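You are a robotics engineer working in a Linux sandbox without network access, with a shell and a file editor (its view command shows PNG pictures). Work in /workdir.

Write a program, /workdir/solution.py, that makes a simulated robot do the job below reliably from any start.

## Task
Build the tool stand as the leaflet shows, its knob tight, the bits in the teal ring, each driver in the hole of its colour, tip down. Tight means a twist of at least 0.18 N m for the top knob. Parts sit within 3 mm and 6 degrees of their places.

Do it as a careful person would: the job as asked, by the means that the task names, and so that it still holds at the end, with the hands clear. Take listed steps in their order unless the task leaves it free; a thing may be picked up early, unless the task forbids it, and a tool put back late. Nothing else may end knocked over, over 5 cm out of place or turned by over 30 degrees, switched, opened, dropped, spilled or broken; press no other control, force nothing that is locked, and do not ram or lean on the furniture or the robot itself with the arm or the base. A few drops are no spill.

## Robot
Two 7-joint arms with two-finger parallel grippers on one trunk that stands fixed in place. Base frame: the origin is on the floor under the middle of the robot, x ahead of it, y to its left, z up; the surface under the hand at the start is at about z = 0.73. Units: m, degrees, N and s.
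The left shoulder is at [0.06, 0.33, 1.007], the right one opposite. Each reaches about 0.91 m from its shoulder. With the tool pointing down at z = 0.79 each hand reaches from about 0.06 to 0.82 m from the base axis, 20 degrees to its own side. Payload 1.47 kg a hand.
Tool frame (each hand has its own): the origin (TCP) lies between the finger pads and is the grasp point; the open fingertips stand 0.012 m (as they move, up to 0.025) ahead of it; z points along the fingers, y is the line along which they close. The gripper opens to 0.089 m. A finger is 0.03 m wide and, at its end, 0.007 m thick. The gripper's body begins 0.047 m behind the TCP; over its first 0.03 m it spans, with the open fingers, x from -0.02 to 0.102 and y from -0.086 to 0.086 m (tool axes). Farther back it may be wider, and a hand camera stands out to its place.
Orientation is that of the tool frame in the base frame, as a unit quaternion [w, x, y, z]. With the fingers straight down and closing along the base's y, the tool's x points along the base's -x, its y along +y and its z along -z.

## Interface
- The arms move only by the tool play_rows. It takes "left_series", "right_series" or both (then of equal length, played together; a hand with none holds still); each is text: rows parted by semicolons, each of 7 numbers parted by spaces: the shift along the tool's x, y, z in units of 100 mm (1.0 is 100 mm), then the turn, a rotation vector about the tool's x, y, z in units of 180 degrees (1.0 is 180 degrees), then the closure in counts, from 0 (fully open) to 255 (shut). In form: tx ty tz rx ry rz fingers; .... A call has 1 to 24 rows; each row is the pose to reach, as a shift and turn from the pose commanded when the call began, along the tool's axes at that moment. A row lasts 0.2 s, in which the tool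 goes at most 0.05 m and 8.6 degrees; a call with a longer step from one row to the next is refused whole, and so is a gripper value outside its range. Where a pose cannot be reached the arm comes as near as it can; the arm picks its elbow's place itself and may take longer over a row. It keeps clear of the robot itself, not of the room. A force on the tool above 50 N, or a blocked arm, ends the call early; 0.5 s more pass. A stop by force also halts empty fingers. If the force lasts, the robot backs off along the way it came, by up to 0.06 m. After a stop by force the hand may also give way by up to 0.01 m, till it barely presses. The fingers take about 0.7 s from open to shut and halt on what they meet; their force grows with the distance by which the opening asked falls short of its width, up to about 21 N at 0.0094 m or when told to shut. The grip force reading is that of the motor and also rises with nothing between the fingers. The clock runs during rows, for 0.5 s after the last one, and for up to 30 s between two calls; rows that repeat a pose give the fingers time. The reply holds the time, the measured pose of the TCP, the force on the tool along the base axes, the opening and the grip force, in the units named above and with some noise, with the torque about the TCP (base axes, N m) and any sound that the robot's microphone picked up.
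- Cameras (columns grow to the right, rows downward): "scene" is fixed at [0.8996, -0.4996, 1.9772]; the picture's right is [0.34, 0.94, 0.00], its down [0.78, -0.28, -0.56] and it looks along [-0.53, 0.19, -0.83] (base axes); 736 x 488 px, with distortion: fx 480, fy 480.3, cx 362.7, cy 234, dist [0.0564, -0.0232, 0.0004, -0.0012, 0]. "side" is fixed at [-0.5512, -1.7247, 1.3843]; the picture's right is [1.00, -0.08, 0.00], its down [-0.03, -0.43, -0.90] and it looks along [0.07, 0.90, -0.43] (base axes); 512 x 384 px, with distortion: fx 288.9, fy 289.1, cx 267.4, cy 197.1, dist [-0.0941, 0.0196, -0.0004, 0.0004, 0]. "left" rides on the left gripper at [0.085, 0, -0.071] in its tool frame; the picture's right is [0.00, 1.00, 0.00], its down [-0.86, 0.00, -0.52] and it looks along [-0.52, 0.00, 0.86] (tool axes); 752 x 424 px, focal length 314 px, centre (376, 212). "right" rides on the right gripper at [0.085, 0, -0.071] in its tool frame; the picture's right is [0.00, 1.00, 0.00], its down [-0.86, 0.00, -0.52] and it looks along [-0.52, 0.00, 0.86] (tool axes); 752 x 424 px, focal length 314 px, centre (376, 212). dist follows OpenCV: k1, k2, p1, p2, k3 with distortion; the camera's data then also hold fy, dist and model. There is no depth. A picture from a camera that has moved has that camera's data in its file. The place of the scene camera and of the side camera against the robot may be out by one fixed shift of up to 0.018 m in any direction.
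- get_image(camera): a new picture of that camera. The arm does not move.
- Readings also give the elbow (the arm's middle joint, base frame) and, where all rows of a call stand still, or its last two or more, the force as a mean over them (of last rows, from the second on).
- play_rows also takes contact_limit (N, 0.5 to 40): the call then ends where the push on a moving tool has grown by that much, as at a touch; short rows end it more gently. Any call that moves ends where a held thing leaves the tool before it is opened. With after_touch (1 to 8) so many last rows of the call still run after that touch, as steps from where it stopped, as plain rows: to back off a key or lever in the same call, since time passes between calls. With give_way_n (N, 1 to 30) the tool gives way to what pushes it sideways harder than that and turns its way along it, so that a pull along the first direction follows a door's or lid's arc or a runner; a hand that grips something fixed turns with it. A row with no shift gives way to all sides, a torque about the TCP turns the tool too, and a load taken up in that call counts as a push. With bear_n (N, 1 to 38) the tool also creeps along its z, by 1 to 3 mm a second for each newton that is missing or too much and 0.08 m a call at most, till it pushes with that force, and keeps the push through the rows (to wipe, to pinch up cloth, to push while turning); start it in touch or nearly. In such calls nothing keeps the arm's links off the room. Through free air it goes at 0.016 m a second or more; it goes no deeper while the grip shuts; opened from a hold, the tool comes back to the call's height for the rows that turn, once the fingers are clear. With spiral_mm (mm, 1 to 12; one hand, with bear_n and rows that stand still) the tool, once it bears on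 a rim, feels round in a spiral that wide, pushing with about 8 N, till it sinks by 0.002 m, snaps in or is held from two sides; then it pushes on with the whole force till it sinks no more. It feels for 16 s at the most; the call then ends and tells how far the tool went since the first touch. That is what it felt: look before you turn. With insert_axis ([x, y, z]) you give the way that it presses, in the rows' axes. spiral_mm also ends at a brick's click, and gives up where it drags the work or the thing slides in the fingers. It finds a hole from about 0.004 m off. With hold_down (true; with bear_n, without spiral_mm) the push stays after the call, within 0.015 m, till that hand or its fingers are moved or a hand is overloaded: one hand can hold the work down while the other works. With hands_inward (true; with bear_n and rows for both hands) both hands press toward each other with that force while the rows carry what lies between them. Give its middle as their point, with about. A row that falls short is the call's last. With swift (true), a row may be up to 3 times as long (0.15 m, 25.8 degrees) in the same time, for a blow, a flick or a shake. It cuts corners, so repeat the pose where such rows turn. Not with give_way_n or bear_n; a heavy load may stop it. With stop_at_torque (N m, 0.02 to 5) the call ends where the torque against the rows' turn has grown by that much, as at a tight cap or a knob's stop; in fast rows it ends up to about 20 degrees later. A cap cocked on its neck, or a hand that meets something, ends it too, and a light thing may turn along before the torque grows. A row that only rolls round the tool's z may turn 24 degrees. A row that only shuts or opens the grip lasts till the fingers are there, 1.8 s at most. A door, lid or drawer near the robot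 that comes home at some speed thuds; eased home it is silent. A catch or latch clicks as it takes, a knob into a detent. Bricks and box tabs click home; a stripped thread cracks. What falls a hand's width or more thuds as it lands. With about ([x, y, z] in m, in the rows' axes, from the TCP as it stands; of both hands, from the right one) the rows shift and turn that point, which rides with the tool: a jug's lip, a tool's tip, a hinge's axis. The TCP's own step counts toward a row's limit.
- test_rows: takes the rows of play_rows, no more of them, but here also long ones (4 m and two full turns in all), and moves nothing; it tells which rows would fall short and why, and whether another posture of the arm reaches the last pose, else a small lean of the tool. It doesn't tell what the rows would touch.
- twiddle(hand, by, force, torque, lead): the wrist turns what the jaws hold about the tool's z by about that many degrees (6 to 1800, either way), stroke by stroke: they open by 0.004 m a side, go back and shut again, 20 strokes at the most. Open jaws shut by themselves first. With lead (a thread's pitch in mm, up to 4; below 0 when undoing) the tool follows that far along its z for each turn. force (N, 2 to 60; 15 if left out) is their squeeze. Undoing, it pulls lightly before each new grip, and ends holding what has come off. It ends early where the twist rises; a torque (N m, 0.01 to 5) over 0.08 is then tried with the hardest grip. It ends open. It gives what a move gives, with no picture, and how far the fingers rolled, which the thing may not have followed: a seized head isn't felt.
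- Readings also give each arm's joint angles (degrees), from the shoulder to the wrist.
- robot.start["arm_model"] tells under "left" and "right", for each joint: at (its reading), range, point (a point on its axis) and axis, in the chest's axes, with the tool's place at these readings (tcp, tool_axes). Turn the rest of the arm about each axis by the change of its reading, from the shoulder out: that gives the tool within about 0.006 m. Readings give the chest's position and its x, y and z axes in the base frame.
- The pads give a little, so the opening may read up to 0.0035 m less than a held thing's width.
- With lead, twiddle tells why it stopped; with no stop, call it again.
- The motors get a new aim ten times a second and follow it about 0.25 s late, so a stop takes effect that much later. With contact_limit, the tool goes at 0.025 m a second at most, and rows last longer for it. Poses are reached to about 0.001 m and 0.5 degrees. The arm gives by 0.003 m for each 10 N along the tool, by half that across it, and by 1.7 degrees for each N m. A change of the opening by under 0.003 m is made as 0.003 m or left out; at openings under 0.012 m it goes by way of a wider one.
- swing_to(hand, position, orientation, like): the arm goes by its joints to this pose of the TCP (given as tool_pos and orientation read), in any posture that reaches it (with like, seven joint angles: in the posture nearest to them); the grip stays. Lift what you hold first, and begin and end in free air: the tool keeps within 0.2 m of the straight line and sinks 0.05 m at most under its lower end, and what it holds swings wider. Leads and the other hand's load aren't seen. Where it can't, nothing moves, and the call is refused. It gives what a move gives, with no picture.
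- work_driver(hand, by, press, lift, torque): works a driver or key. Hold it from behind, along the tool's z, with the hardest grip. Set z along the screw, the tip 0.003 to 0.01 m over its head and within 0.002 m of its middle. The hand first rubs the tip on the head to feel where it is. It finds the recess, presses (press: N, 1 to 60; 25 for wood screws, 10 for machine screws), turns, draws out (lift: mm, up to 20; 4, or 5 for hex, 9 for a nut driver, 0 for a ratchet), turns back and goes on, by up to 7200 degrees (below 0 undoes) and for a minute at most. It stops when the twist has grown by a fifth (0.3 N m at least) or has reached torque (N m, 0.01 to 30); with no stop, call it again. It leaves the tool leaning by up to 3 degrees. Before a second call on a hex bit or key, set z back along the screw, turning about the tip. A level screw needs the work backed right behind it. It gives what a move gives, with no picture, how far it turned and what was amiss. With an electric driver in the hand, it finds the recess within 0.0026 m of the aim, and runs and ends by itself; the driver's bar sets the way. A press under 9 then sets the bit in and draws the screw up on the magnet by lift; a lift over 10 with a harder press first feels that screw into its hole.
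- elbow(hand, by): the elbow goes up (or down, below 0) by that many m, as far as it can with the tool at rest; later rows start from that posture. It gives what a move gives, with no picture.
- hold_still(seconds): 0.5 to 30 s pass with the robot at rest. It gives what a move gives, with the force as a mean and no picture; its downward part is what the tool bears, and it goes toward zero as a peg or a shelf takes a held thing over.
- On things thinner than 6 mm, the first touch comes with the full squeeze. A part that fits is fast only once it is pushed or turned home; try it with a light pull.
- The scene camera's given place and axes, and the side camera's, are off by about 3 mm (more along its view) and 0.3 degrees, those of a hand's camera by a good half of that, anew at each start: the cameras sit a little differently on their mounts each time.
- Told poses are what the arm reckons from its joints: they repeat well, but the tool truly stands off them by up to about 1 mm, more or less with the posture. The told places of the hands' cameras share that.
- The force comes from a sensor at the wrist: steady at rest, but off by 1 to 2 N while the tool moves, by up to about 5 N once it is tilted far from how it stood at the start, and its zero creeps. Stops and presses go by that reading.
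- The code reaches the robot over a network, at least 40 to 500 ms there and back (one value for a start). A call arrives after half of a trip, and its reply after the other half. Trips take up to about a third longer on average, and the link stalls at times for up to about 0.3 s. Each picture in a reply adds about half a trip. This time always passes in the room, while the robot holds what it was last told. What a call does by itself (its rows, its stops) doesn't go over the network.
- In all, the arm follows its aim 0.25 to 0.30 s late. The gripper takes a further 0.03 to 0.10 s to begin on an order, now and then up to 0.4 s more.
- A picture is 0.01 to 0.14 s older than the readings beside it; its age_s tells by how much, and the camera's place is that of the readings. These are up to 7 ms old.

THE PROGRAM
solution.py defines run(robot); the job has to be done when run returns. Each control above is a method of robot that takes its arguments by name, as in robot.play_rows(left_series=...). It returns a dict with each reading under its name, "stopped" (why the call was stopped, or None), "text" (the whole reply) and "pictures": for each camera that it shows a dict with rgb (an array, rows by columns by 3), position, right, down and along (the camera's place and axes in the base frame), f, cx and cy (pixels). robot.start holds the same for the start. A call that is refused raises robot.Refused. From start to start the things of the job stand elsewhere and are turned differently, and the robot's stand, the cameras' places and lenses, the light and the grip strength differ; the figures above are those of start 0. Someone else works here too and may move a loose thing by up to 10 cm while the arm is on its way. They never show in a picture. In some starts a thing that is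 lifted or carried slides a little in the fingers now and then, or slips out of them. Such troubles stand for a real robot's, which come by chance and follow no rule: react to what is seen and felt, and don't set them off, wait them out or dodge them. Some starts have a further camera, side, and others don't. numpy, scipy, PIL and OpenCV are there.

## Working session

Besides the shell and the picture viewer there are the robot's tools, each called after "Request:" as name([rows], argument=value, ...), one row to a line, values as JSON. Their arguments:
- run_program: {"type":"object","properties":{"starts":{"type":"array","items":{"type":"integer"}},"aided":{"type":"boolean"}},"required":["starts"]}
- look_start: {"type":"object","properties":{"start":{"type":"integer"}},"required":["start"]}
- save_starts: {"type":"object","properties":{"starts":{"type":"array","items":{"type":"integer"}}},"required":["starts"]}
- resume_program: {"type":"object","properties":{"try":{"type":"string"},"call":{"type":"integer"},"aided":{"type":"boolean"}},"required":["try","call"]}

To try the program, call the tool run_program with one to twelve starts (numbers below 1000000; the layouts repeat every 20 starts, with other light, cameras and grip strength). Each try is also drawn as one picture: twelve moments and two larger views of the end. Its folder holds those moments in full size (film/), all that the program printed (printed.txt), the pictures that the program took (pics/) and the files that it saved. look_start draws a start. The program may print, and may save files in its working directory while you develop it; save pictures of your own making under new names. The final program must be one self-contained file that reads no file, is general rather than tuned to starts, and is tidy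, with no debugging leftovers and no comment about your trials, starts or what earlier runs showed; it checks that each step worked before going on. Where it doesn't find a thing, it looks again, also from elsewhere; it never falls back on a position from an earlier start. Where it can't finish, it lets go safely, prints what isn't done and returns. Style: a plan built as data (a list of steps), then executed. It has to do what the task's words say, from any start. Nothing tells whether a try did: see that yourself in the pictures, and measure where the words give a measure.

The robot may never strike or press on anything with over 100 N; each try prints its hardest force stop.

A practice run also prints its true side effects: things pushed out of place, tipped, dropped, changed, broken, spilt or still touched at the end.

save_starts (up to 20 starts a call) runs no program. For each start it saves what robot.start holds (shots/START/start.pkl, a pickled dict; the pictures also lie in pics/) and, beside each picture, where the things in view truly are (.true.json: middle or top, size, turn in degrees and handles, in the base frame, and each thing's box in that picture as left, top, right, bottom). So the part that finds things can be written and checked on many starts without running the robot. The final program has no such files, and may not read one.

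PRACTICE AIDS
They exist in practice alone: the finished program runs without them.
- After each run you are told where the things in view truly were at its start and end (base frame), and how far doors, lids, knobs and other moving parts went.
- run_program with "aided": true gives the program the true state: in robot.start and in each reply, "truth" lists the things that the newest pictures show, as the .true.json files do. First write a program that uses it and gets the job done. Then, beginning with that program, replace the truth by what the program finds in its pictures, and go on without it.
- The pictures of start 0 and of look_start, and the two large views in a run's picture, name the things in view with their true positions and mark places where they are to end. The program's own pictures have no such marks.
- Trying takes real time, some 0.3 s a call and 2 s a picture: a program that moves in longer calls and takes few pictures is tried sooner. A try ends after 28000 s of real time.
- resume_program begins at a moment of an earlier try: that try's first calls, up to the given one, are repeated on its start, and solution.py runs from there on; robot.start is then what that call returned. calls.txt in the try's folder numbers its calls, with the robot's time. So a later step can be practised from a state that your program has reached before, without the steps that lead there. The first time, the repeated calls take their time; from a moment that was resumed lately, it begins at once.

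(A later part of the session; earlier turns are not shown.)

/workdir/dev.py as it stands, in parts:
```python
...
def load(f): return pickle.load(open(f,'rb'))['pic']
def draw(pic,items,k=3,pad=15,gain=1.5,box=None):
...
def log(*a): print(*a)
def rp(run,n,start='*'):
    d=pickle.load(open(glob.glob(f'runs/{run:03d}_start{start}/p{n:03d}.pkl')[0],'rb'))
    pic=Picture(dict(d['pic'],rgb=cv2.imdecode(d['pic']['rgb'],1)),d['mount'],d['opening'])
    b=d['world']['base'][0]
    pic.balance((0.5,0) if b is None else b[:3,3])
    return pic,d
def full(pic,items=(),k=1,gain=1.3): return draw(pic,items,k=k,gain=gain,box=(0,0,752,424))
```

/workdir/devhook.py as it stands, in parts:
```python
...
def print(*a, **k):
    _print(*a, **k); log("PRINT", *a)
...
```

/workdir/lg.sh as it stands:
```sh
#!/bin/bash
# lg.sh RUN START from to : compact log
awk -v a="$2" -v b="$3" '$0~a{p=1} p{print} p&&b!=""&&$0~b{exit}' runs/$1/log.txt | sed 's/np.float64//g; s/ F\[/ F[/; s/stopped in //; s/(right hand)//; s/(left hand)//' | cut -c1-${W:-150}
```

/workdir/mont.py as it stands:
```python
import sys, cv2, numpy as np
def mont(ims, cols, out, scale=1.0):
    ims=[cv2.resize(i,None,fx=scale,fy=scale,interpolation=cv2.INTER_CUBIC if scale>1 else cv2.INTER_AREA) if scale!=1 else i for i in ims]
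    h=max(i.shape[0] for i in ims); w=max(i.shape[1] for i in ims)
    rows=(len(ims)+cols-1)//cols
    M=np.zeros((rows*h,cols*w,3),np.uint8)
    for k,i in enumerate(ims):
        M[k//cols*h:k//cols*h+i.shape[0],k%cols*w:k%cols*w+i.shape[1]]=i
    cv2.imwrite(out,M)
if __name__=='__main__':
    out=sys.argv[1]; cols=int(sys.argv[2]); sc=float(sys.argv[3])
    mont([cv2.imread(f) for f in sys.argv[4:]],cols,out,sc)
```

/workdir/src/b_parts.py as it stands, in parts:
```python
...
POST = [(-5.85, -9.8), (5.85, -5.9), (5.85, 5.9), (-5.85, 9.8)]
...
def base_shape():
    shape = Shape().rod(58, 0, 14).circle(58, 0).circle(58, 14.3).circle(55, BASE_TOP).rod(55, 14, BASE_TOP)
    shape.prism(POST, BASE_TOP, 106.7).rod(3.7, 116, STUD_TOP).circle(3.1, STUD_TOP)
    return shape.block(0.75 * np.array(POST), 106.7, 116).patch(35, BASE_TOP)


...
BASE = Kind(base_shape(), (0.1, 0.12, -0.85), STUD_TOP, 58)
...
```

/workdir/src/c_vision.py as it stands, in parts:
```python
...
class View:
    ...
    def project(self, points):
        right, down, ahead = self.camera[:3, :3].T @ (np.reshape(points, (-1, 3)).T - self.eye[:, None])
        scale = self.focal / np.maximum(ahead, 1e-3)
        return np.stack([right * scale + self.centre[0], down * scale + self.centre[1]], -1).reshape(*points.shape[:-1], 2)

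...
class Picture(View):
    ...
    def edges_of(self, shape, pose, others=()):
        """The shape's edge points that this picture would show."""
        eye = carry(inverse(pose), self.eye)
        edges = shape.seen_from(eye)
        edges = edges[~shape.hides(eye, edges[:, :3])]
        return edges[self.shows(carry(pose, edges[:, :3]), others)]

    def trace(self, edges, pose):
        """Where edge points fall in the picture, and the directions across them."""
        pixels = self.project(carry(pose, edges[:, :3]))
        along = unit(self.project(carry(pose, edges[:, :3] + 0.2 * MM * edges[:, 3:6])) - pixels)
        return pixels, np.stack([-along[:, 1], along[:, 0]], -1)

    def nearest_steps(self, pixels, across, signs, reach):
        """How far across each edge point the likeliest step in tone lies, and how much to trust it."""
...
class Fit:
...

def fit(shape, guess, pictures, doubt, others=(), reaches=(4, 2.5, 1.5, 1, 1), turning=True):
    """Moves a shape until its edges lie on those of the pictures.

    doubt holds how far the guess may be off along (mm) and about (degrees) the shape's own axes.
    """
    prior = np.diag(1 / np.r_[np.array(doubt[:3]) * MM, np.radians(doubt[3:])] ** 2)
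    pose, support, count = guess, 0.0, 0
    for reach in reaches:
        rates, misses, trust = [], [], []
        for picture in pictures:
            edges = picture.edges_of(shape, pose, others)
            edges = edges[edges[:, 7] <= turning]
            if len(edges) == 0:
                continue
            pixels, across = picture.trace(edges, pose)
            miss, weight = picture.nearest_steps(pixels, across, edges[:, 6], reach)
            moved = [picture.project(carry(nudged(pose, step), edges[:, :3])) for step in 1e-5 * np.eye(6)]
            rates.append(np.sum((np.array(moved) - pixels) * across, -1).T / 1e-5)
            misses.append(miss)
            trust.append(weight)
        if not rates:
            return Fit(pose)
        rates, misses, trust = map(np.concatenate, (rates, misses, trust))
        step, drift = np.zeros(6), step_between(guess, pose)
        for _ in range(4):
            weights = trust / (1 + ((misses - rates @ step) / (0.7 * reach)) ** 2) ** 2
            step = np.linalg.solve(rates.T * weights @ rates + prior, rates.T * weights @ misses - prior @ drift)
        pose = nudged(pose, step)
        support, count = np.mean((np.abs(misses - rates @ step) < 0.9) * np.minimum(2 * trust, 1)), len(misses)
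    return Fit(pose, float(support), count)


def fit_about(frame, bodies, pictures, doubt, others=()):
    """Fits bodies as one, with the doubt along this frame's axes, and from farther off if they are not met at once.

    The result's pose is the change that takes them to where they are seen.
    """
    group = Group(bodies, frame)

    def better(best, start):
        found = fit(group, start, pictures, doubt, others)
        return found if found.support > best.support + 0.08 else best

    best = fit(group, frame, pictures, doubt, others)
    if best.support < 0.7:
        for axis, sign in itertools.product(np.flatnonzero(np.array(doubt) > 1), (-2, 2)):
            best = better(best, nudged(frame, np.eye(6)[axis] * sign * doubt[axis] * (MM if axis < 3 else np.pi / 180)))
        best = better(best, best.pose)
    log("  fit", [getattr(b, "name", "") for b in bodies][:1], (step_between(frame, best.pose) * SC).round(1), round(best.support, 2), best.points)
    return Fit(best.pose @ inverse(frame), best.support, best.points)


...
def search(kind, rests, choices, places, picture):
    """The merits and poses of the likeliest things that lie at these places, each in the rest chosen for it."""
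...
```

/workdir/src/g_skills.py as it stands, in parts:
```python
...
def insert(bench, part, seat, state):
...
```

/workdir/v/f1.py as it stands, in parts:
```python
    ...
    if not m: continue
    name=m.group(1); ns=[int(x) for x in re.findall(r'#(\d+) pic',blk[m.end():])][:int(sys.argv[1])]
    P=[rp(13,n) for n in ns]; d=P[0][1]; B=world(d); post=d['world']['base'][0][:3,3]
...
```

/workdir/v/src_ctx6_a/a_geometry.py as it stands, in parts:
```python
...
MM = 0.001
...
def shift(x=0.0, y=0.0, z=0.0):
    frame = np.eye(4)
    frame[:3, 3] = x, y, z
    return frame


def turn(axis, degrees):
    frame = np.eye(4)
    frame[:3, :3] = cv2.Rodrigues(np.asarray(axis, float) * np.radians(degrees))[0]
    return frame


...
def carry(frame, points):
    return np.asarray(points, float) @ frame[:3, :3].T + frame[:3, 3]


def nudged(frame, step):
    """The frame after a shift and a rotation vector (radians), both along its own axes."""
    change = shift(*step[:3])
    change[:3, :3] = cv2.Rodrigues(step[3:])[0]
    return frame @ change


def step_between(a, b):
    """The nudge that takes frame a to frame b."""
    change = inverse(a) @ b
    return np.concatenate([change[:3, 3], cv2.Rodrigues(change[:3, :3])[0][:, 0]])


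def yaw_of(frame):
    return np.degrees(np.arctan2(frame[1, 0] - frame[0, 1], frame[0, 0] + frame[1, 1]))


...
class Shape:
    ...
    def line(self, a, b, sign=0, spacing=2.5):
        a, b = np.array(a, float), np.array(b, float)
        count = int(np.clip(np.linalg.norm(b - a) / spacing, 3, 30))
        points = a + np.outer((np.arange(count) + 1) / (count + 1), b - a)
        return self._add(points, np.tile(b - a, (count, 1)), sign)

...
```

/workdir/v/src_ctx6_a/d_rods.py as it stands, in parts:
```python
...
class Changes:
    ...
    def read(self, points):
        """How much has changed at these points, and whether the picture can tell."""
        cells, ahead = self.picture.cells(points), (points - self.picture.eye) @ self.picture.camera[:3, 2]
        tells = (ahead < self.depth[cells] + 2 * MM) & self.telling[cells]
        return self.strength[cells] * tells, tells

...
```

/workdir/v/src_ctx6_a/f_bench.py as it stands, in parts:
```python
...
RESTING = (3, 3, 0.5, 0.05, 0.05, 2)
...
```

```bash
cd /workdir && grep -h twid runs/025_start36/log.txt runs/023_start13/log.txt runs/023_start11/log.txt runs/023_start14/log.txt| sed 's/J\[[^]]*\]//' | cut -c1-260; grep -A12 "rolled: -735" runs/025_start36/log.txt | cut -c1-170
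```

```text
   #121 t292 twid1 r [0.5895, -0.0898, 0.8834] o0.0403 F[-0.5, 0.0, 0.7]   fingers rolled: 1210.0 strokes: 7
   #122 t361 twid1 r [0.5897, -0.0892, 0.8793] o0.0403 F[-0.6, 0.3, 0.5]  the twist at the wrist rose to the torque asked for fingers rolled: 838.0 strokes: 7
   #123 t423 twid1 r [0.5902, -0.0898, 0.8825] o0.0393 F[-0.7, 0.5, 0.3]   fingers rolled: -831.0 strokes: 6
   #124 t497 twid1 r [0.5901, -0.09, 0.8869] o0.0393 F[-0.7, 0.3, 0.3]   fingers rolled: -900.0 strokes: 6
   #125 t574 twid1 r [0.5899, -0.0897, 0.8887] o0.0395 F[-1.2, 0.2, 0.8]  the twist at the wrist rose to the torque asked for fingers rolled: -735.0 strokes: 7
   #160 t716 twid1 r [0.589, -0.0903, 0.8843] o0.0403 F[-1.0, 0.1, 1.2]   fingers rolled: 1190.0 strokes: 7
   #161 t784 twid1 r [0.5887, -0.0894, 0.8821] o0.0395 F[-0.8, 0.0, 1.3]  the twist at the wrist rose to the torque asked for fingers rolled: 858.0 strokes: 7
   #144 t413 twid1 r [0.5506, -0.0012, 0.8892] o0.04 F[0.5, 0.3, -0.7]  the twist at the wrist rose to the torque asked for fingers rolled: 2.0 strokes: 2
   #145 t449 twid1 r [0.5553, -0.0093, 0.9004] o0.0 F[0.5, 0.0, -0.2]  the grip shut on nothing fingers rolled: -104.0 strokes: 3
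   #146 t452 twid1 r [0.5554, -0.0095, 0.9003] o0.0 F[0.2, 0.3, -0.6]  the jaws are shut, and hold nothing fingers rolled: 0.0 strokes: 0
   #147 t454 twid1 r [0.5554, -0.0095, 0.9003] o0.0 F[0.4, 0.3, -0.3]  the jaws are shut, and hold nothing fingers rolled: 0.0 strokes: 0
   #173 t603 twid1 r [0.5396, 0.0093, 0.8841] o0.0403 F[-0.1, 0.0, -0.1]   fingers rolled: 1210.0 strokes: 7
   #174 t671 twid1 r [0.5401, 0.0096, 0.8812] o0.0397 F[-0.6, -0.2, -0.3]  the twist at the wrist rose to the torque asked for fingers rolled: 861.0 strokes: 7
   #122 t241 twid1 r [0.4529, 0.1039, 0.8913] o0.0399 F[0.1, -0.2, -0.1]  the twist at the wrist rose to the torque asked for fingers rolled: 1.0 strokes: 2
   #123 t260 twid1 r [0.459, 0.0982, 0.9021] o0.0 F[0.7, -0.4, 0.4]  the grip shut on nothing fingers rolled: -60.0 strokes: 1
   #124 t263 twid1 r [0.4593, 0.0982, 0.9021] o0.0 F[0.2, 0.1, -0.1]  the jaws are shut, and hold nothing fingers rolled: 0.0 strokes: 0
   #125 t265 twid1 r [0.4593, 0.0982, 0.9021] o0.0 F[0.2, -0.2, 0.2]  the jaws are shut, and hold nothing fingers rolled: 0.0 strokes: 0
   #124 t250 twid1 r [0.4464, 0.0065, 0.8939] o0.04 F[0.2, -0.4, 2.3]  the twist at the wrist rose to the torque asked for fingers rolled: 1.0 strokes: 2
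   #125 t283 twid1 r [0.4537, -0.0037, 0.8945] o0.0 F[0.2, -0.4, 2.1]  the grip shut on nothing fingers rolled: -220.0 strokes: 2
   #126 t285 twid1 r [0.4537, -0.0037, 0.8945] o0.0 F[0.2, -0.4, 2.1]  the jaws are shut, and hold nothing fingers rolled: 0.0 strokes: 0
   #127 t287 twid1 r [0.4537, -0.0037, 0.8945] o0.0 F[0.2, -0.5, 2.0]  the jaws are shut, and hold nothing fingers rolled: 0.0 strokes: 0
   #188 t493 twid1 l [0.4164, 0.0093, 0.9005] o0.0 F[0.5, -0.9, 0.2]  the grip shut on nothing fingers rolled: 60.0 strokes: 1
   #189 t495 twid1 l [0.4164, 0.0093, 0.9005] o0.0 F[0.6, -0.8, 0.1]  the jaws are shut, and hold nothing fingers rolled: 0.0 strokes: 0
   #190 t497 twid1 l [0.4164, 0.0093, 0.9005] o0.0 F[0.4, -0.8, 0.2]  the jaws are shut, and hold nothing fingers rolled: 0.0 strokes: 0
   #191 t499 twid1 l [0.4164, 0.0093, 0.9005] o0.0 F[0.4, -0.7, -0.1]  the jaws are shut, and hold nothing fingers rolled: 0.0 strokes: 0
   #192 t501 twid1 l [0.4164, 0.0093, 0.9005] o0.0 F[0.2, -0.7, 0.1]  the jaws are shut, and hold nothing fingers rolled: 0.0 strokes: 0
   #193 t504 twid1 l [0.4164, 0.0093, 0.9005] o0.0 F[0.5, -0.8, 0.2]  the jaws are shut, and hold nothing fingers rolled: 0.0 strokes: 0
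   #194 t506 twid1 l [0.4164, 0.0093, 0.9005] o0.0 F[0.4, -0.9, 0.1]  the jaws are shut, and hold nothing fingers rolled: 0.0 strokes: 0
   #195 t508 twid1 l [0.4164, 0.0093, 0.9005] o0.0 F[0.2, -0.8, 0.1]  the jaws are shut, and hold nothing fingers rolled: 0.0 strokes: 0
   #196 t510 twid1 l [0.4164, 0.0093, 0.9005] o0.0 F[0.2, -0.7, 0.0]  the jaws are shut, and hold nothing fingers rolled: 0.0 strokes: 0
   #125 t574 twid1 r [0.5899, -0.0897, 0.8887] o0.0395 F[-1.2, 0.2, 0.8] J[12, 26, 15, 97, -7, 58, -28] the twist at the wrist rose to the torque asked for fingers rolled
twist the twist at the wrist rose to the torque asked for
   #126 t576 play2 r [0.5899, -0.0897, 0.8888] o0.0265 F[-1.4, 0.1, 1.1] J[12, 26, 15, 97, -7, 58, -28] 
   #127 t577 play2 r [0.5897, -0.0898, 0.8983] o0.0265 F[-0.8, -0.1, 0.6] J[12, 25, 15, 96, -7, 59, -28] 
   #128 pic right 
  fit [''] [-1.2 -0.   0.3 -0.  -1.2 -0. ] 0.86 59
   #130 t581 play13 r [0.4235, -0.3282, 0.7782] o0.0265 F[-0.9, 0.1, 0.1] J[-13, 3, 13, 151, -1, 27, -134] 
   #131 t584 play13 r [0.4249, -0.3289, 0.7617] o0.0265 F[-0.9, 0.3, 0.8] J[-13, 6, 13, 150, -3, 24, -133] stopped in row 13 (right hand): CONTACT
   #132 t586 play2 r [0.4249, -0.329, 0.7617] o0.0343 F[-0.8, 0.1, 1.0] J[-13, 6, 13, 150, -3, 24, -133] 
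   #133 t587 play5 r [0.4246, -0.3287, 0.8069] o0.0343 F[-0.8, -0.1, 0.7] J[-13, -2, 14, 150, 1, 33, -136] 
PRINT screw the knob tight: the knob did not come tight on its seat
back out [0. 0. 4.]
   #134 t589 play5 r [0.4252, -0.3286, 0.847] o0.0343 F[-1.1, 0.1, 0.8] J[-13, -9, 13, 148, 3, 41, -137] 
```

```bash
cd /workdir && W=175 ./lg.sh 025_start33 "== find the parts" "== put the spacer" | grep -v "^option" | sed 's/J\[[^]]*\]//' | head -80
```

```text
== find the parts
   state s000
   #1 t1 play2 l [0.4597, 0.0478, 1.04] o0.0889 F[0.1, 0.0, -0.5]  
   #2 t4 swin1 l [0.3606, 0.2993, 1.0508] o0.0889 F[0.1, -0.4, -0.2]  
   #3 t4 play1 r [0.4175, -0.3328, 1.0403] o0.0889 F[0.0, 0.1, 0.1]  
   #4 t6 swin1 r [0.3601, -0.3001, 1.0499] o0.0889 F[0.2, 0.4, 0.4]  
   #5 t8 play3 l [0.3787, 0.2005, 1.0293] o0.0889 F[-0.3, -0.1, -0.3]  
   #6 pic left 
   #7 t10 play3 r [0.3795, -0.1997, 1.0301] o0.0889 F[0.1, -0.1, 0.6]  
   #8 pic right 
spot base 0.62 None
spot base 0.62 None
spot rack 0.96 (array([ 497.22, -193.77,  728.27]), 0)
   #9 t16 play3 l [0.2995, 0.15, 1.0298] o0.0889 F[-0.9, 0.5, -0.3]  
   #10 pic left 
   #11 t18 play3 r [0.2996, -0.1502, 1.0298] o0.0889 F[-0.3, -0.3, 0.3]  
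   #12 pic right 
spot base 0.8 (array([537.4 ,  11.07, 729.54]), 8)
   #13 t25 play12 l [0.3006, 0.4197, 1.0395] o0.0889 F[0.1, -0.3, -0.2]  
   #14 t26 swin1 l [0.2996, 0.4202, 1.0402] o0.0889 F[0.0, -0.2, 0.2]  
   #15 t29 play9 r [0.4586, -0.0688, 0.9802] o0.0889 F[-0.2, 0.3, 0.8]  
   #16 pic right 
spot leaflet 0.82 (array([718.11,  89.56, 729.65]), -9)
   #17 t35 play15 r [0.2988, -0.4207, 1.0378] o0.0889 F[-0.2, 0.6, 0.6]  
   #18 t37 swin1 r [0.3001, -0.4199, 1.0399] o0.0889 F[-0.1, 0.2, 0.4]  
   #19 t40 play13 l [0.4385, 0.1407, 1.0006] o0.0889 F[-0.9, 0.0, -0.2]  
   #20 pic left 
spot well disc 0.96 (array([380.83, 131.74, 730.21]), 158)
spot colour disc 0.82 (array([576.15, 201.78, 729.37]), 68)
spot teal ring 0.78 (array([ 391.81, -244.76,  729.89]), -77)
spot spacer tube 0.88 (array([ 348.94, -132.47,  729.91]), 0)
spot knob 0.62 None
   #21 t49 play13 l [0.2986, 0.4206, 1.0395] o0.0889 F[-0.1, -0.3, -0.3]  
   #22 t52 play12 r [0.4378, -0.179, 1.0007] o0.0889 F[0.0, 0.4, 0.3]  
   #23 pic right 
spot knob 0.9 (array([ 539.75, -289.22,  729.84]), 0)
== put the well disc on the post
   state s022
   #24 t57 play12 r [0.3007, -0.4201, 1.0397] o0.0889 F[0.3, 0.4, 0.3]  
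   #27 t62 play18 l [0.5103, 0.0187, 0.9042] o0.0889 F[-0.1, 0.1, 0.0]  
   #28 pic left 
   #29 t65 play9 l [0.5155, -0.0047, 0.9049] o0.0889 F[0.1, -0.1, -0.2]  
   #30 pic left 
  fit ['base'] [ 2.8 -1.4  0.1 -0.  -0.  -1.5] 0.63 643
   #31 t71 play18 l [0.3905, 0.128, 0.8195] o0.0502 F[-1.2, 0.3, 0.0]  
   #32 pic left 
  fit ['well disc'] [-0.3  0.4 -0.3 -0.   0.   0. ] 0.77 322
   #33 t75 play14 l [0.3911, 0.1285, 0.7696] o0.0502 F[-1.0, 0.3, 0.0]  
   #34 t77 play2 l [0.3912, 0.1287, 0.7698] o0.0315 F[-1.4, 0.1, -0.3]  
gripped 0.0315 [-1.4  0.1 -0.3]
back out [0. 0. 4.]
   #35 t78 play3 l [0.3909, 0.1285, 0.7904] o0.0315 F[-1.4, 0.4, -1.9]  
   #36 pic left TRUE-held(tool) [ 0.4 -1.   0.3] tilt 0 mine 0 dyaw 1
  fit [''] [-0.2  0.1  0.4  0.3  0.4 -0.2] 0.67 245
   #38 t84 play22 l [0.5274, 0.0079, 0.9095] o0.0315 F[0.7, 0.1, -1.1]  
   #39 pic left TRUE-held(tool) [ 0.   0.9 -0.6] tilt 1 mine 1 dyaw -0
  fit [''] [-0.  -0.   0.2 -0.   0.4  0.1] 0.69 245
   #40 t88 play24 l [0.5286, 0.009, 0.8766] o0.0315 F[1.3, 0.2, 0.3]  row 14 : CONTACT
lower True [ 0.45  0.46 89.23] [1.3 0.2 0.3] [ 0.    0.2  -0.01]
   #41 t90 play24 l [0.5284, 0.0089, 0.8765] o0.0315 F[1.4, 0.2, 0.5]  row 4 : CONTACT
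lower on [ 0.25  0.36 89.13] [1.4 0.2 0.5] [ 0.    0.16 -0.04]
   #42 t101 play2 l [0.5259, 0.0106, 0.868] o0.0315 F[1.6, -0.1, 0.9]  row 2 : it sank and bears again, or is held from two sides the left tool
spiral [ 1.6 -0.1  0.9] [ 0.03  0.19 -0.06]
   #43 t102 play24 l [0.5263, 0.0102, 0.8667] o0.0315 F[3.2, -1.6, -2.5]  row 4 : CONTACT
lower on [-1.85  1.66 79.33] [ 3.2 -1.6 -2.5] [-0.03  0.17 -0.06]
   #44 t104 play24 l [0.5263, 0.0101, 0.8665] o0.0315 F[1.3, -0.1, 0.3]  row 4 : CONTACT
lower on [-1.85  1.56 79.13] [ 1.3 -0.1  0.3] [ 0.    0.21 -0.06]
   #45 t106 play8 l [0.5258, 0.0097, 0.9052] o0.0315 F[1.3, -0.1, -1.4]  
   #46 pic left TRUE-held(tool) [-1.4  0.7 -1.3] tilt 5 mine 2 dyaw -1
  fit [''] [ 0.   0.1 -0.  -0.1 -3.6  1.5] 0.74 243
   #48 t110 play10 l [0.4138, 0.1194, 0.7864] o0.0315 F[0.8, -0.3, -1.5]  
   #49 t113 play13 l [0.4129, 0.1181, 0.7703] o0.0315 F[0.7, 0.1, 0.2]  row 13 : CONTACT
   #50 t114 play2 l [0.4122, 0.1189, 0.7703] o0.0399 F[1.1, -0.1, 0.7]  
   #51 t116 play5 l [0.4117, 0.1186, 0.8148] o0.0399 F[0.7, -0.2, 0.3]  
PRINT put the well disc on the post: the well disc did not go home
back out [0. 0. 4.]
   #52 t118 play5 l [0.4126, 0.1189, 0.8543] o0.0399 F[1.1, -0.2, 0.4]  
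   #53 t120 play6 l [0.384, 0.1218, 0.9516] o0.0889 F[0.1, -0.4, -0.1]  
   #54 pic left  TRUE [0.424, 0.119, 0.744] tilt 0
suspect 0.88 [423.61 117.88 743.59] [0. 0. 1.]
```

```bash
cd /workdir && cat > v/k1.py <<'E'
import sys,re; sys.path.insert(0,'/workdir')
exec(open('dev.py').read())
import os
for d in sorted(glob.glob('runs/02[35]_start*')):
    L=open(d+'/log.txt').read()
    seg=L[L.index('== put the well'):]
    ns=[int(x) for x in re.findall(r'#(\d+) pic',seg)[:3]]
    e=pickle.load(open(f'{d}/p{ns[2]:03d}.pkl','rb'))
    e0=pickle.load(open(f'{d}/p{ns[0]:03d}.pkl','rb'))
    t=[t for t in e0['truth'] if 'base' in t['name'] or 'stand' in t['name']]
    b=e['world']['base'][0]; b0=e0['world']['base'][0]
    f=re.search(r"fit \['base'\].*",seg).group(0)
    print(d[5:],[(q['name'],q['centre'],q['yaw']) for q in t][:1],'coarse',round(yaw_of(b0),1),'fine',round(yaw_of(b),1),(b[:3,3]/MM).round(1),f[12:], re.search(r'lower True.*|lower False.*',seg).group(0)[:32])
E
python3 v/k1.py
```

```text
023_start0 [] coarse 4.1 fine 1.3 [590.5   9.8 730.8]  [ 0.6 -1.4  0.9  0.  -0.  -2.9] 0.75 617 lower True [-0.22 -0.36 -0.18] [
023_start1 [] coarse 2.4 fine 1.0 [490.4 110.9 730.1]  [ 0.3 -0.9  0.5 -0.  -0.  -1.4] 0.72 616 lower True [-0.43  0.35 37.72] [
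023_start11 [] coarse 1.3 fine 0.8 [440.3 110.3 730.1]  [ 0.3  0.3  0.9 -0.  -0.  -0.5] 0.75 614 lower True [-0.97  0.4  40.71] [
023_start13 [] coarse 0.9 fine 0.4 [541.    9.8 730.4]  [ 0.5  0.3  0.9  0.  -0.  -0.5] 0.71 617 lower True [ 0.15  0.18 44.93] [
023_start14 [] coarse 1.4 fine 0.5 [439.6  10.5 730.4]  [-0.7 -0.6  0.7  0.  -0.  -0.9] 0.76 641 lower True [ 0.11 -0.15 28.13] [
023_start16 [] coarse 1.4 fine 0.3 [590.  -90.7 730.1]  [-1.8 -1.9  0.2  0.  -0.  -1. ] 0.8 613 lower True [-0.19 -0.02 75.19] [
023_start17 [] coarse 0.1 fine 0.4 [539.3 -40.1 729.4]  [ 0.9 -0.8 -0.2  0.  -0.   0.3] 0.86 647 lower True [ 0.46 -0.36  0.46] [
023_start2 [] coarse 1.2 fine 0.6 [540.3 -39.9 730.5]  [-0.3  0.9  0.8 -0.  -0.  -0.6] 0.74 648 lower True [ 0.6  -0.24 87.38] [
023_start3 [] coarse 0.4 fine 0.4 [539.6   9.6 729.6]  [-1.4 -2.8 -0.1 -0.  -0.  -0. ] 0.86 619 lower True [ 0.27  0.39 10.06] [
023_start4 [] coarse 1.0 fine 0.0 [541.3 -40.4 731.1]  [-1.3 -0.8  1.1  0.  -0.  -1. ] 0.77 613 lower True [-0.55  0.06 88.14] [
023_start5 [] coarse 3.4 fine 0.7 [539.7 -90.5 729.7]  [-0.8 -1.1  0.2 -0.  -0.  -2.7] 0.83 641 lower True [ 0.39  0.02 35.15] [
023_start6 [] coarse 0.6 fine -0.2 [489.5  10.6 730. ]  [-1.6 -0.2  0.5  0.  -0.  -0.8] 0.85 649 lower True [ 0.31 -0.48  0.84] [
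025_start27 [] coarse 2.6 fine 1.4 [588.9 -39.  729.1]  [-3.5 -1.4 -0.8  0.   0.  -1.2] 0.72 647 lower True [ 0.85 -0.37 54.51] [
025_start28 [] coarse 6.9 fine 4.4 [539.7  10.8 729.8]  [ 1.3  1.3  0.  -0.  -0.  -2.5] 0.64 649 lower True [ 0.21  0.5  88.02] [
025_start29 [] coarse 0.8 fine -0.4 [440.7 -39.9 730. ]  [-1.7  0.7 -0.  -0.  -0.  -1.1] 0.78 643 lower True [-0.23  0.56 62.2 ] [
025_start30 [] coarse 0.7 fine 1.6 [440.5 110.3 730.4]  [-2.3 -0.8  0.7 -0.  -0.   0.9] 0.71 612 lower True [ 0.05  0.13 53.93] [
025_start31 [] coarse 1.5 fine 0.7 [439.9 109.9 730.4]  [-1.4 -1.4  0.7 -0.  -0.  -0.8] 0.78 612 lower True [-0.54 -0.05 71.92] [
025_start32 [] coarse -0.1 fine 0.4 [540.7  60.6 730. ]  [ 0.1 -0.8  0.3  0.  -0.   0.5] 0.79 614 lower True [-0.4  -0.22 47.31] [
025_start33 [] coarse 7.6 fine 6.0 [540.2   9.6 729.6]  [ 2.8 -1.4  0.1 -0.  -0.  -1.5] 0.63 643 lower True [ 0.45  0.46 89.23] [
025_start34 [] coarse 3.2 fine 2.0 [440.4   9.7 730.6]  [-0.5 -1.2  1.  -0.  -0.  -1.2] 0.56 643 lower True [-0.42  0.47 88.94] [
025_start35 [] coarse 1.6 fine 1.1 [490.6 110.  729.8]  [-0.7  0.1  0.8  0.  -0.  -0.5] 0.79 615 lower True [-0.81  0.39 71.96] [
025_start36 [] coarse 1.3 fine -0.2 [590.3 -89.2 730.7]  [-1.8 -0.4  0.8 -0.  -0.  -1.5] 0.74 608 lower True [-0.33  0.12 86.33] [
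025_start38 [] coarse 4.2 fine 1.0 [439.3   9.6 729.6]  [-1.8 -0.1  0.2 -0.1  0.  -3.2] 0.85 643 lower True [ 0.54  0.13 88.05] [
025_start39 [] coarse 1.9 fine -0.3 [490.9 -90.9 730.2]  [ 0.7 -0.5  0.9 -0.  -0.  -2.2] 0.73 643 lower True [ 0.24 -0.03  0.06] [
```

```bash
cd /workdir && cat > v/k2.py <<'E'
import sys,re; sys.path.insert(0,'/workdir')
exec(open('dev.py').read())
def log(*a): pass
ims=[]
for d in ['runs/025_start33','runs/025_start28','runs/025_start34','runs/025_start30','runs/023_start13']:
    L=open(d+'/log.txt').read()
    seg=L[L.index('== put the well'):]
    ns=[int(x) for x in re.findall(r'#(\d+) pic',seg)[:3]]
    run,st=int(d[5:8]),d.split('start')[1]
    pics=[rp(run,n,st)[0] for n in ns[:2]]; b=rp(run,ns[2],st)[1]['world']['base'][0]
    out=[]
    for yaw in range(-6,9,2):
        g=shift(*b[:3,3])@turn(Z,yaw)
        f=fit(BASE.shape,g,pics,RESTING)
        out.append(f'{yaw}:{yaw_of(f.pose):.1f}/{f.support:.2f}')
    print(d,*out)
    for p in pics:
        out=[]
        for yaw in range(-6,9,2):
            g=shift(*b[:3,3])@turn(Z,yaw)
            f=fit(BASE.shape,g,[p],RESTING)
            out.append(f'{yaw}:{yaw_of(f.pose):.1f}/{f.support:.2f}')
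        print('    ',*out)
    g=shift(*b[:3,3])
    for p in pics:
        c=p.project(b[:3,3]+(0,0,.085)).astype(int)
        ims.append(draw(p,[(BASE.shape,g)],k=3,gain=2,box=(c[0]-50,max(c[1]-75,0),c[0]+50,max(c[1]-75,0)+150)))
cv2.imwrite('v/o.png',np.vstack([np.hstack(ims[:5]),np.hstack(ims[5:])]))
E
python3 v/k2.py
```

```text
runs/025_start33 -6:-2.4/0.67 -4:-1.6/0.67 -2:-0.8/0.66 0:-0.0/0.67 2:1.2/0.67 4:3.4/0.64 6:5.1/0.65 8:6.3/0.63
     -6:-3.9/0.75 -4:-2.7/0.76 -2:-1.7/0.76 0:-0.3/0.75 2:1.7/0.75 4:3.6/0.68 6:5.7/0.66 8:7.7/0.66
     -6:-4.7/0.62 -4:-2.4/0.66 -2:-0.9/0.68 0:0.3/0.67 2:1.5/0.67 4:3.1/0.65 6:5.5/0.64 8:7.0/0.62
runs/025_start28 -6:-1.5/0.67 -4:-0.7/0.68 -2:0.1/0.68 0:0.8/0.68 2:1.6/0.69 4:2.5/0.69 6:3.6/0.67 8:5.4/0.64
     -6:-3.7/0.77 -4:-2.6/0.77 -2:-1.5/0.79 0:-0.4/0.79 2:1.4/0.77 4:3.5/0.70 6:5.9/0.68 8:7.8/0.67
     -6:-5.0/0.63 -4:-3.2/0.63 -2:-0.2/0.69 0:1.2/0.69 2:2.2/0.69 4:3.3/0.68 6:4.8/0.68 8:7.3/0.63
runs/025_start34 -6:-4.3/0.55 -4:-3.6/0.55 -2:-2.8/0.55 0:-0.8/0.55 2:0.9/0.56 4:2.8/0.57 6:4.2/0.57 8:5.5/0.54
     -6:-5.8/0.72 -4:-2.7/0.72 -2:-0.8/0.73 0:0.3/0.74 2:1.3/0.74 4:2.4/0.73 6:4.3/0.71 8:6.7/0.70
     -6:-4.6/0.58 -4:-2.5/0.61 -2:-1.3/0.62 0:-0.5/0.62 2:0.5/0.64 4:2.2/0.63 6:4.7/0.59 8:8.2/0.58
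runs/025_start30 -6:-0.3/0.68 -4:0.3/0.69 -2:0.9/0.70 0:1.4/0.70 2:1.9/0.69 4:2.4/0.69 6:3.2/0.69 8:4.4/0.68
     -6:-3.0/0.84 -4:-2.1/0.85 -2:-1.4/0.85 0:-0.6/0.85 2:0.3/0.85 4:1.5/0.84 6:4.5/0.77 8:7.8/0.71
     -6:-3.8/0.68 -4:-1.2/0.73 -2:1.0/0.79 0:2.1/0.78 2:3.1/0.77 4:3.7/0.77 6:4.6/0.77 8:6.7/0.73
runs/023_start13 -6:-0.9/0.69 -4:-0.5/0.69 -2:-0.1/0.71 0:0.2/0.72 2:0.6/0.72 4:1.1/0.72 6:1.6/0.73 8:2.1/0.73
     -6:-2.7/0.82 -4:-2.0/0.83 -2:-1.4/0.84 0:-0.6/0.84 2:0.1/0.83 4:1.3/0.83 6:4.4/0.74 8:7.5/0.72
     -6:-1.5/0.77 -4:-0.3/0.78 -2:0.5/0.80 0:0.9/0.80 2:1.7/0.80 4:2.3/0.80 6:3.0/0.79 8:4.8/0.74
```

View /workdir/v/o.png

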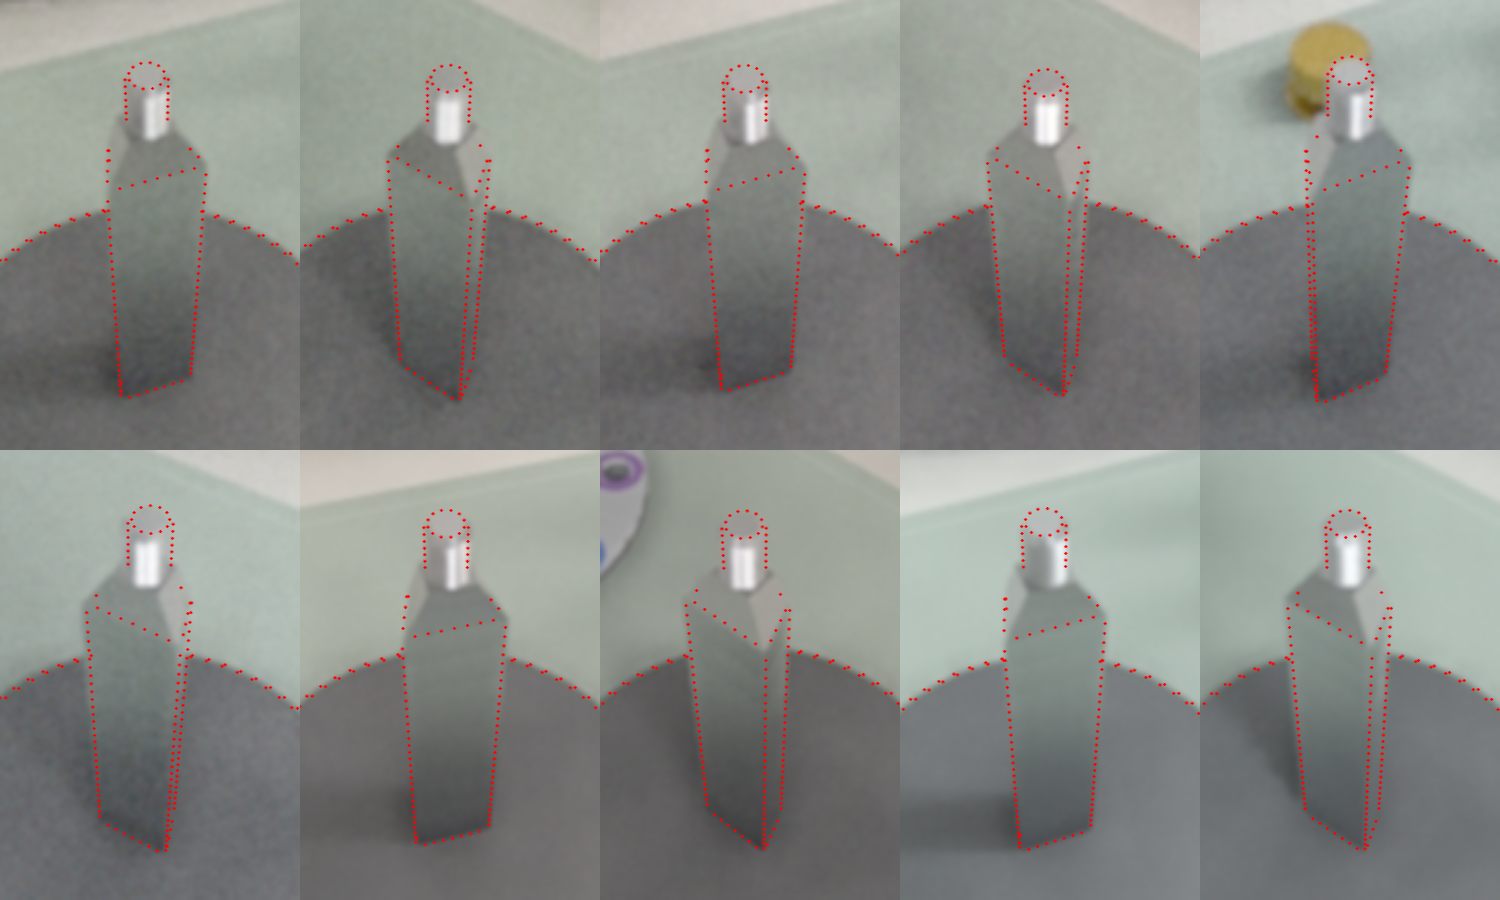

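```bash
cd /workdir && cat > v/k2.py <<'E'
import sys,re; sys.path.insert(0,'/workdir')
exec(open('dev.py').read())
def log(*a): pass
def shape2(top):
    s=base_shape()
    for c,t in zip(POST,top): s.line((*c,106.7),(*t,116),spacing=1.5)
    return s
S2=shape2([(-2.9,-4.9),(2.9,-2.9),(2.9,2.9),(-2.9,4.9)])
for d in sorted(glob.glob('runs/02[35]_start*')):
    L=open(d+'/log.txt').read()
    seg=L[L.index('== put the well'):]
    ns=[int(x) for x in re.findall(r'#(\d+) pic',seg)[:3]]
    run,st=int(d[5:8]),d.split('start')[1]
    pics=[rp(run,n,st)[0] for n in ns[:2]]; w=rp(run,ns[2],st)[1]['world']; b=w['base'][0]
    out=[]
    for S in (BASE.shape,S2):
      for yaw in (-8,0,8):
        g=shift(*b[:3,3])@turn(Z,yaw)
        for _ in range(3): f=fit(S,g,pics,(3,3,.5,.05,.05,15),reaches=(2.5,1.5,1,1)); g=f.pose
        out.append(f'{yaw_of(f.pose):5.1f}/{f.support:.2f}')
      out.append('|')
    print(d[5:].ljust(12),round(yaw_of(w['rack'][0]),1),*out)
E
python3 v/k2.py
```

```text
023_start0   0.1   0.0/0.78   0.0/0.78   0.0/0.78 |   0.3/0.78   0.3/0.78   0.3/0.78 |
023_start1   0.1   0.5/0.75   0.5/0.75   0.5/0.75 |   0.5/0.75   0.5/0.74   0.4/0.75 |
023_start11  0.2   0.4/0.78   0.3/0.78   0.3/0.78 |   0.1/0.78   0.1/0.78   0.1/0.78 |
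023_start13  -0.0   0.3/0.72   0.3/0.72   0.3/0.72 |   0.4/0.72   0.4/0.72   0.4/0.72 |
023_start14  0.0   0.4/0.76   0.4/0.77   0.4/0.76 |   0.6/0.77   0.6/0.76   0.6/0.76 |
023_start16  0.2   0.0/0.78   0.0/0.79   0.0/0.78 |   0.0/0.78   0.0/0.78  -0.0/0.78 |
023_start17  -0.3   0.4/0.85   0.4/0.85   0.4/0.85 |   0.4/0.85   0.4/0.85   0.4/0.85 |
023_start2   0.0   0.4/0.74   0.3/0.74   0.4/0.75 |   0.3/0.74   0.3/0.74   0.3/0.74 |
023_start3   0.1   0.6/0.85   0.6/0.85   0.6/0.86 |   0.5/0.85   0.5/0.85   0.5/0.85 |
023_start4   0.0  -0.1/0.80  -0.1/0.80  -0.0/0.80 |  -0.0/0.80  -0.1/0.80  -0.1/0.80 |
023_start5   0.4  -0.0/0.83  -0.0/0.84  -0.0/0.83 |   0.0/0.83   0.0/0.83   0.0/0.83 |
023_start6   -0.1  -0.3/0.87  -0.3/0.87  -0.3/0.87 |  -0.3/0.86  -0.3/0.87  -0.3/0.87 |
025_start27  -0.3   0.4/0.74   0.4/0.74   0.4/0.74 |   0.6/0.74   0.5/0.74   0.5/0.74 |
025_start28  -0.1   1.3/0.69   1.3/0.69   1.3/0.69 |   0.8/0.68   0.8/0.68   0.8/0.68 |
025_start29  0.1  -0.9/0.79  -0.9/0.79  -0.9/0.79 |  -0.9/0.78  -0.9/0.78  -0.9/0.78 |
025_start30  -0.0   1.9/0.71   1.9/0.71   1.9/0.71 |   1.7/0.71   1.8/0.71   1.7/0.71 |
025_start31  -0.0   0.7/0.79   0.7/0.79   0.7/0.79 |   0.8/0.80   0.8/0.79   0.8/0.79 |
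025_start32  -0.2   0.5/0.80   0.5/0.80   0.5/0.80 |   0.3/0.80   0.3/0.79   0.3/0.80 |
025_start33  -0.0   0.0/0.67   0.0/0.67   0.1/0.68 |   0.2/0.67   0.1/0.68   0.2/0.67 |
025_start34  0.6  -3.2/0.55  -3.2/0.55  -3.3/0.55 |  -3.4/0.56  -2.4/0.57  -2.8/0.55 |
025_start35  -0.1   0.8/0.81   0.8/0.82   0.8/0.82 |   0.5/0.82   0.5/0.82   0.5/0.82 |
025_start36  -0.1  -0.6/0.77  -0.6/0.76  -0.6/0.77 |  -0.7/0.77  -0.7/0.77  -0.7/0.77 |
025_start38  0.0   0.7/0.86   0.7/0.86   0.7/0.86 |   0.5/0.85   0.5/0.85   0.5/0.86 |
025_start39  0.1  -0.7/0.73  -0.7/0.73  -0.7/0.73 |  -0.8/0.73  -0.8/0.72  -0.8/0.73 |
```

```bash
cd /workdir && cp -r src v/src_ctx7_a && python3 - <<'E'
import re
p='src/c_vision.py'; s=open(p).read()
a=s.index('def fit(shape'); b=s.index('def fit_about')
s=s[:a]+'''def fit(shape, guess, pictures, doubt, others=(), reaches=(4, 2.5, 1.5, 1, 1), turning=True):
    """Moves a shape until its edges lie on those of the pictures; several pictures may disagree by a pixel or two.

    doubt holds how far the guess may be off along (mm) and about (degrees) the shape's own axes.
    """
    play = np.full(2 * len(pictures), 1.2 if len(pictures) > 1 else 0.001)
    prior = np.diag(1 / np.r_[np.array(doubt[:3]) * MM, np.radians(doubt[3:]), play] ** 2)
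    pose, slips, support, count = guess, np.zeros((len(pictures), 2)), 0.0, 0
    for reach in reaches:
        rates, misses, trust = [], [], []
        for picture, slip, own in zip(pictures, slips, np.eye(len(pictures))):
            edges = picture.edges_of(shape, pose, others)
            edges = edges[edges[:, 7] <= turning]
            if len(edges) == 0:
                continue
            pixels, across = picture.trace(edges, pose)
            miss, weight = picture.nearest_steps(pixels + slip, across, edges[:, 6], reach)
            moved = [picture.project(carry(nudged(pose, step), edges[:, :3])) for step in 1e-5 * np.eye(6)]
            rates.append(np.c_[np.sum((np.array(moved) - pixels) * across, -1).T / 1e-5, np.kron(own, across)])
            misses.append(miss)
            trust.append(weight)
        if not rates:
            return Fit(pose)
        rates, misses, trust = map(np.concatenate, (rates, misses, trust))
        step, drift = np.zeros(len(prior)), np.r_[step_between(guess, pose), slips.ravel()]
        for _ in range(4):
            weights = trust / (1 + ((misses - rates @ step) / (0.7 * reach)) ** 2) ** 2
            step = np.linalg.solve(rates.T * weights @ rates + prior, rates.T * weights @ misses - prior @ drift)
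        pose, slips = nudged(pose, step[:6]), slips + step[6:].reshape(-1, 2)
        support, count = np.mean((np.abs(misses - rates @ step) < 0.9) * np.minimum(2 * trust, 1)), len(misses)
    return Fit(pose, float(support), count)


'''+s[b:]
open(p,'w').write(s)
E
cat > v/k2.py <<'E'
import sys,re; sys.path.insert(0,'/workdir')
exec(open('dev.py').read())
def log(*a): pass
for d in sorted(glob.glob('runs/02[35]_start*')):
    L=open(d+'/log.txt').read()
    seg=L[L.index('== put the well'):]
    ns=[int(x) for x in re.findall(r'#(\d+) pic',seg)[:3]]
    run,st=int(d[5:8]),d.split('start')[1]
    pics=[rp(run,n,st)[0] for n in ns[:2]]; w=rp(run,ns[2],st)[1]['world']; b=w['base'][0]; b0=rp(run,ns[0],st)[1]['world']['base'][0]
    out=[]
    for yaw in (-8,8):
        g=shift(*b0[:3,3])@turn(Z,yaw)
        f=fit(BASE.shape,g,pics,(3,3,.5,.05,.05,15))
        out.append(f'{yaw_of(f.pose):5.1f}/{f.support:.2f}')
        f=fit(BASE.shape,f.pose,pics,(3,3,.5,.05,.05,15))
        out.append(f'{yaw_of(f.pose):5.1f}/{f.support:.2f}')
    print(d[5:].ljust(12),round(yaw_of(w['rack'][0]),1),*out,((f.pose-b)[:3,3]/MM).round(1), [round(yaw_of(fit(BASE.shape,f.pose,[p],(3,3,.5,.05,.05,15)).pose),1) for p in pics])
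E
python3 v/k2.py
```

```text
023_start0   0.1  -0.0/0.83  -0.0/0.84   0.0/0.84  -0.0/0.84 [ 0.  -0.2 -0.7] [np.float64(-0.8), np.float64(0.8)]
023_start1   0.1   0.9/0.80   1.0/0.81   1.0/0.81   1.0/0.81 [-0.   0.3 -0.8] [np.float64(-0.9), np.float64(1.5)]
023_start11  0.2   0.4/0.82   0.5/0.82   0.5/0.82   0.5/0.82 [-0.1  0.7 -0.7] [np.float64(-1.3), np.float64(1.4)]
023_start13  -0.0   0.4/0.80   0.5/0.80   0.5/0.80   0.5/0.80 [ 0.1  0.5 -0.7] [np.float64(-1.0), np.float64(1.4)]
023_start14  0.0   0.7/0.82   0.7/0.81   0.8/0.81   0.7/0.82 [ 0.2 -0.4 -0.7] [np.float64(0.5), np.float64(1.4)]
023_start16  0.2 -29.0/0.68 -29.6/0.68   0.2/0.80   0.1/0.80 [ 0.1  0.1 -0.4] [np.float64(1.4), np.float64(-0.3)]
023_start17  -0.3   0.8/0.84   0.8/0.84   0.8/0.84   0.8/0.84 [ 0.3  0.1 -0.4] [np.float64(-0.7), np.float64(2.0)]
023_start2   0.0   0.2/0.79   0.3/0.80   0.4/0.79   0.3/0.80 [ 0.   0.4 -0.8] [np.float64(-0.4), np.float64(1.9)]
023_start3   0.1   0.5/0.86   0.6/0.86   0.5/0.87   0.6/0.87 [ 0.1  0.6 -0.1] [np.float64(-1.5), np.float64(0.9)]
023_start4   0.0   0.0/0.85  -0.0/0.85   0.1/0.85   0.0/0.85 [-0.1  0.1 -0.5] [np.float64(1.7), np.float64(-0.5)]
023_start5   0.4  -0.0/0.83   0.0/0.83   0.0/0.83   0.0/0.83 [-0.1  0.3 -0.1] [np.float64(0.0), np.float64(-0.1)]
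023_start6   -0.1   0.0/0.87   0.1/0.87   0.1/0.86   0.1/0.87 [ 0.  -0.  -0.4] [np.float64(-0.7), np.float64(0.8)]
025_start27  -0.3   0.1/0.74   0.2/0.74   0.3/0.75   0.1/0.74 [ 0.4 -0.1 -0.2] [np.float64(-0.6), np.float64(1.0)]
025_start28  -0.1   1.3/0.74   1.5/0.74   1.6/0.74   1.5/0.74 [ 0.4  0.  -0.6] [np.float64(-1.3), np.float64(2.5)]
025_start29  0.1  -0.9/0.79  -0.8/0.80  -0.9/0.79  -0.8/0.80 [-0.   0.3 -0.2] [np.float64(-0.2), np.float64(-1.3)]
025_start30  -0.0   1.6/0.82   1.7/0.82   1.8/0.82   1.6/0.82 [ 0.1  0.2 -1. ] [np.float64(-0.9), np.float64(3.4)]
025_start31  -0.0   1.0/0.79   1.0/0.79   1.1/0.79   1.0/0.79 [ 0.1  0.1 -0.5] [np.float64(-0.2), np.float64(1.6)]
025_start32  -0.2   0.6/0.84   0.7/0.84   0.7/0.83   0.7/0.84 [ 0.1 -0.2 -0.8] [np.float64(-0.5), np.float64(1.5)]
025_start33  -0.0   0.2/0.71   0.3/0.71   0.5/0.71   0.3/0.71 [ 0.3  0.2 -0.3] [np.float64(-1.0), np.float64(0.4)]
025_start34  0.6  -0.6/0.70  -0.6/0.70  -0.6/0.70  -0.6/0.70 [ 0.2  0.4 -0.9] [np.float64(0.8), np.float64(-0.7)]
025_start35  -0.1   0.5/0.85   0.5/0.84   0.7/0.85   0.5/0.84 [-0.2  0.1 -0.5] [np.float64(-0.5), np.float64(1.5)]
025_start36  -0.1   0.1/0.85   0.0/0.85   0.1/0.85   0.1/0.85 [ 0.2  0.1 -0.8] [np.float64(2.1), np.float64(-0.6)]
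025_start38  0.0   0.6/0.85   0.6/0.86   0.6/0.86   0.6/0.86 [0.2 0.6 0.2] [np.float64(0.3), np.float64(0.0)]
025_start39  0.1  -0.9/0.81  -0.8/0.81  -0.9/0.81  -0.9/0.81 [ 0.2  0.7 -0.6] [np.float64(-12.6), np.float64(-1.5)]
```

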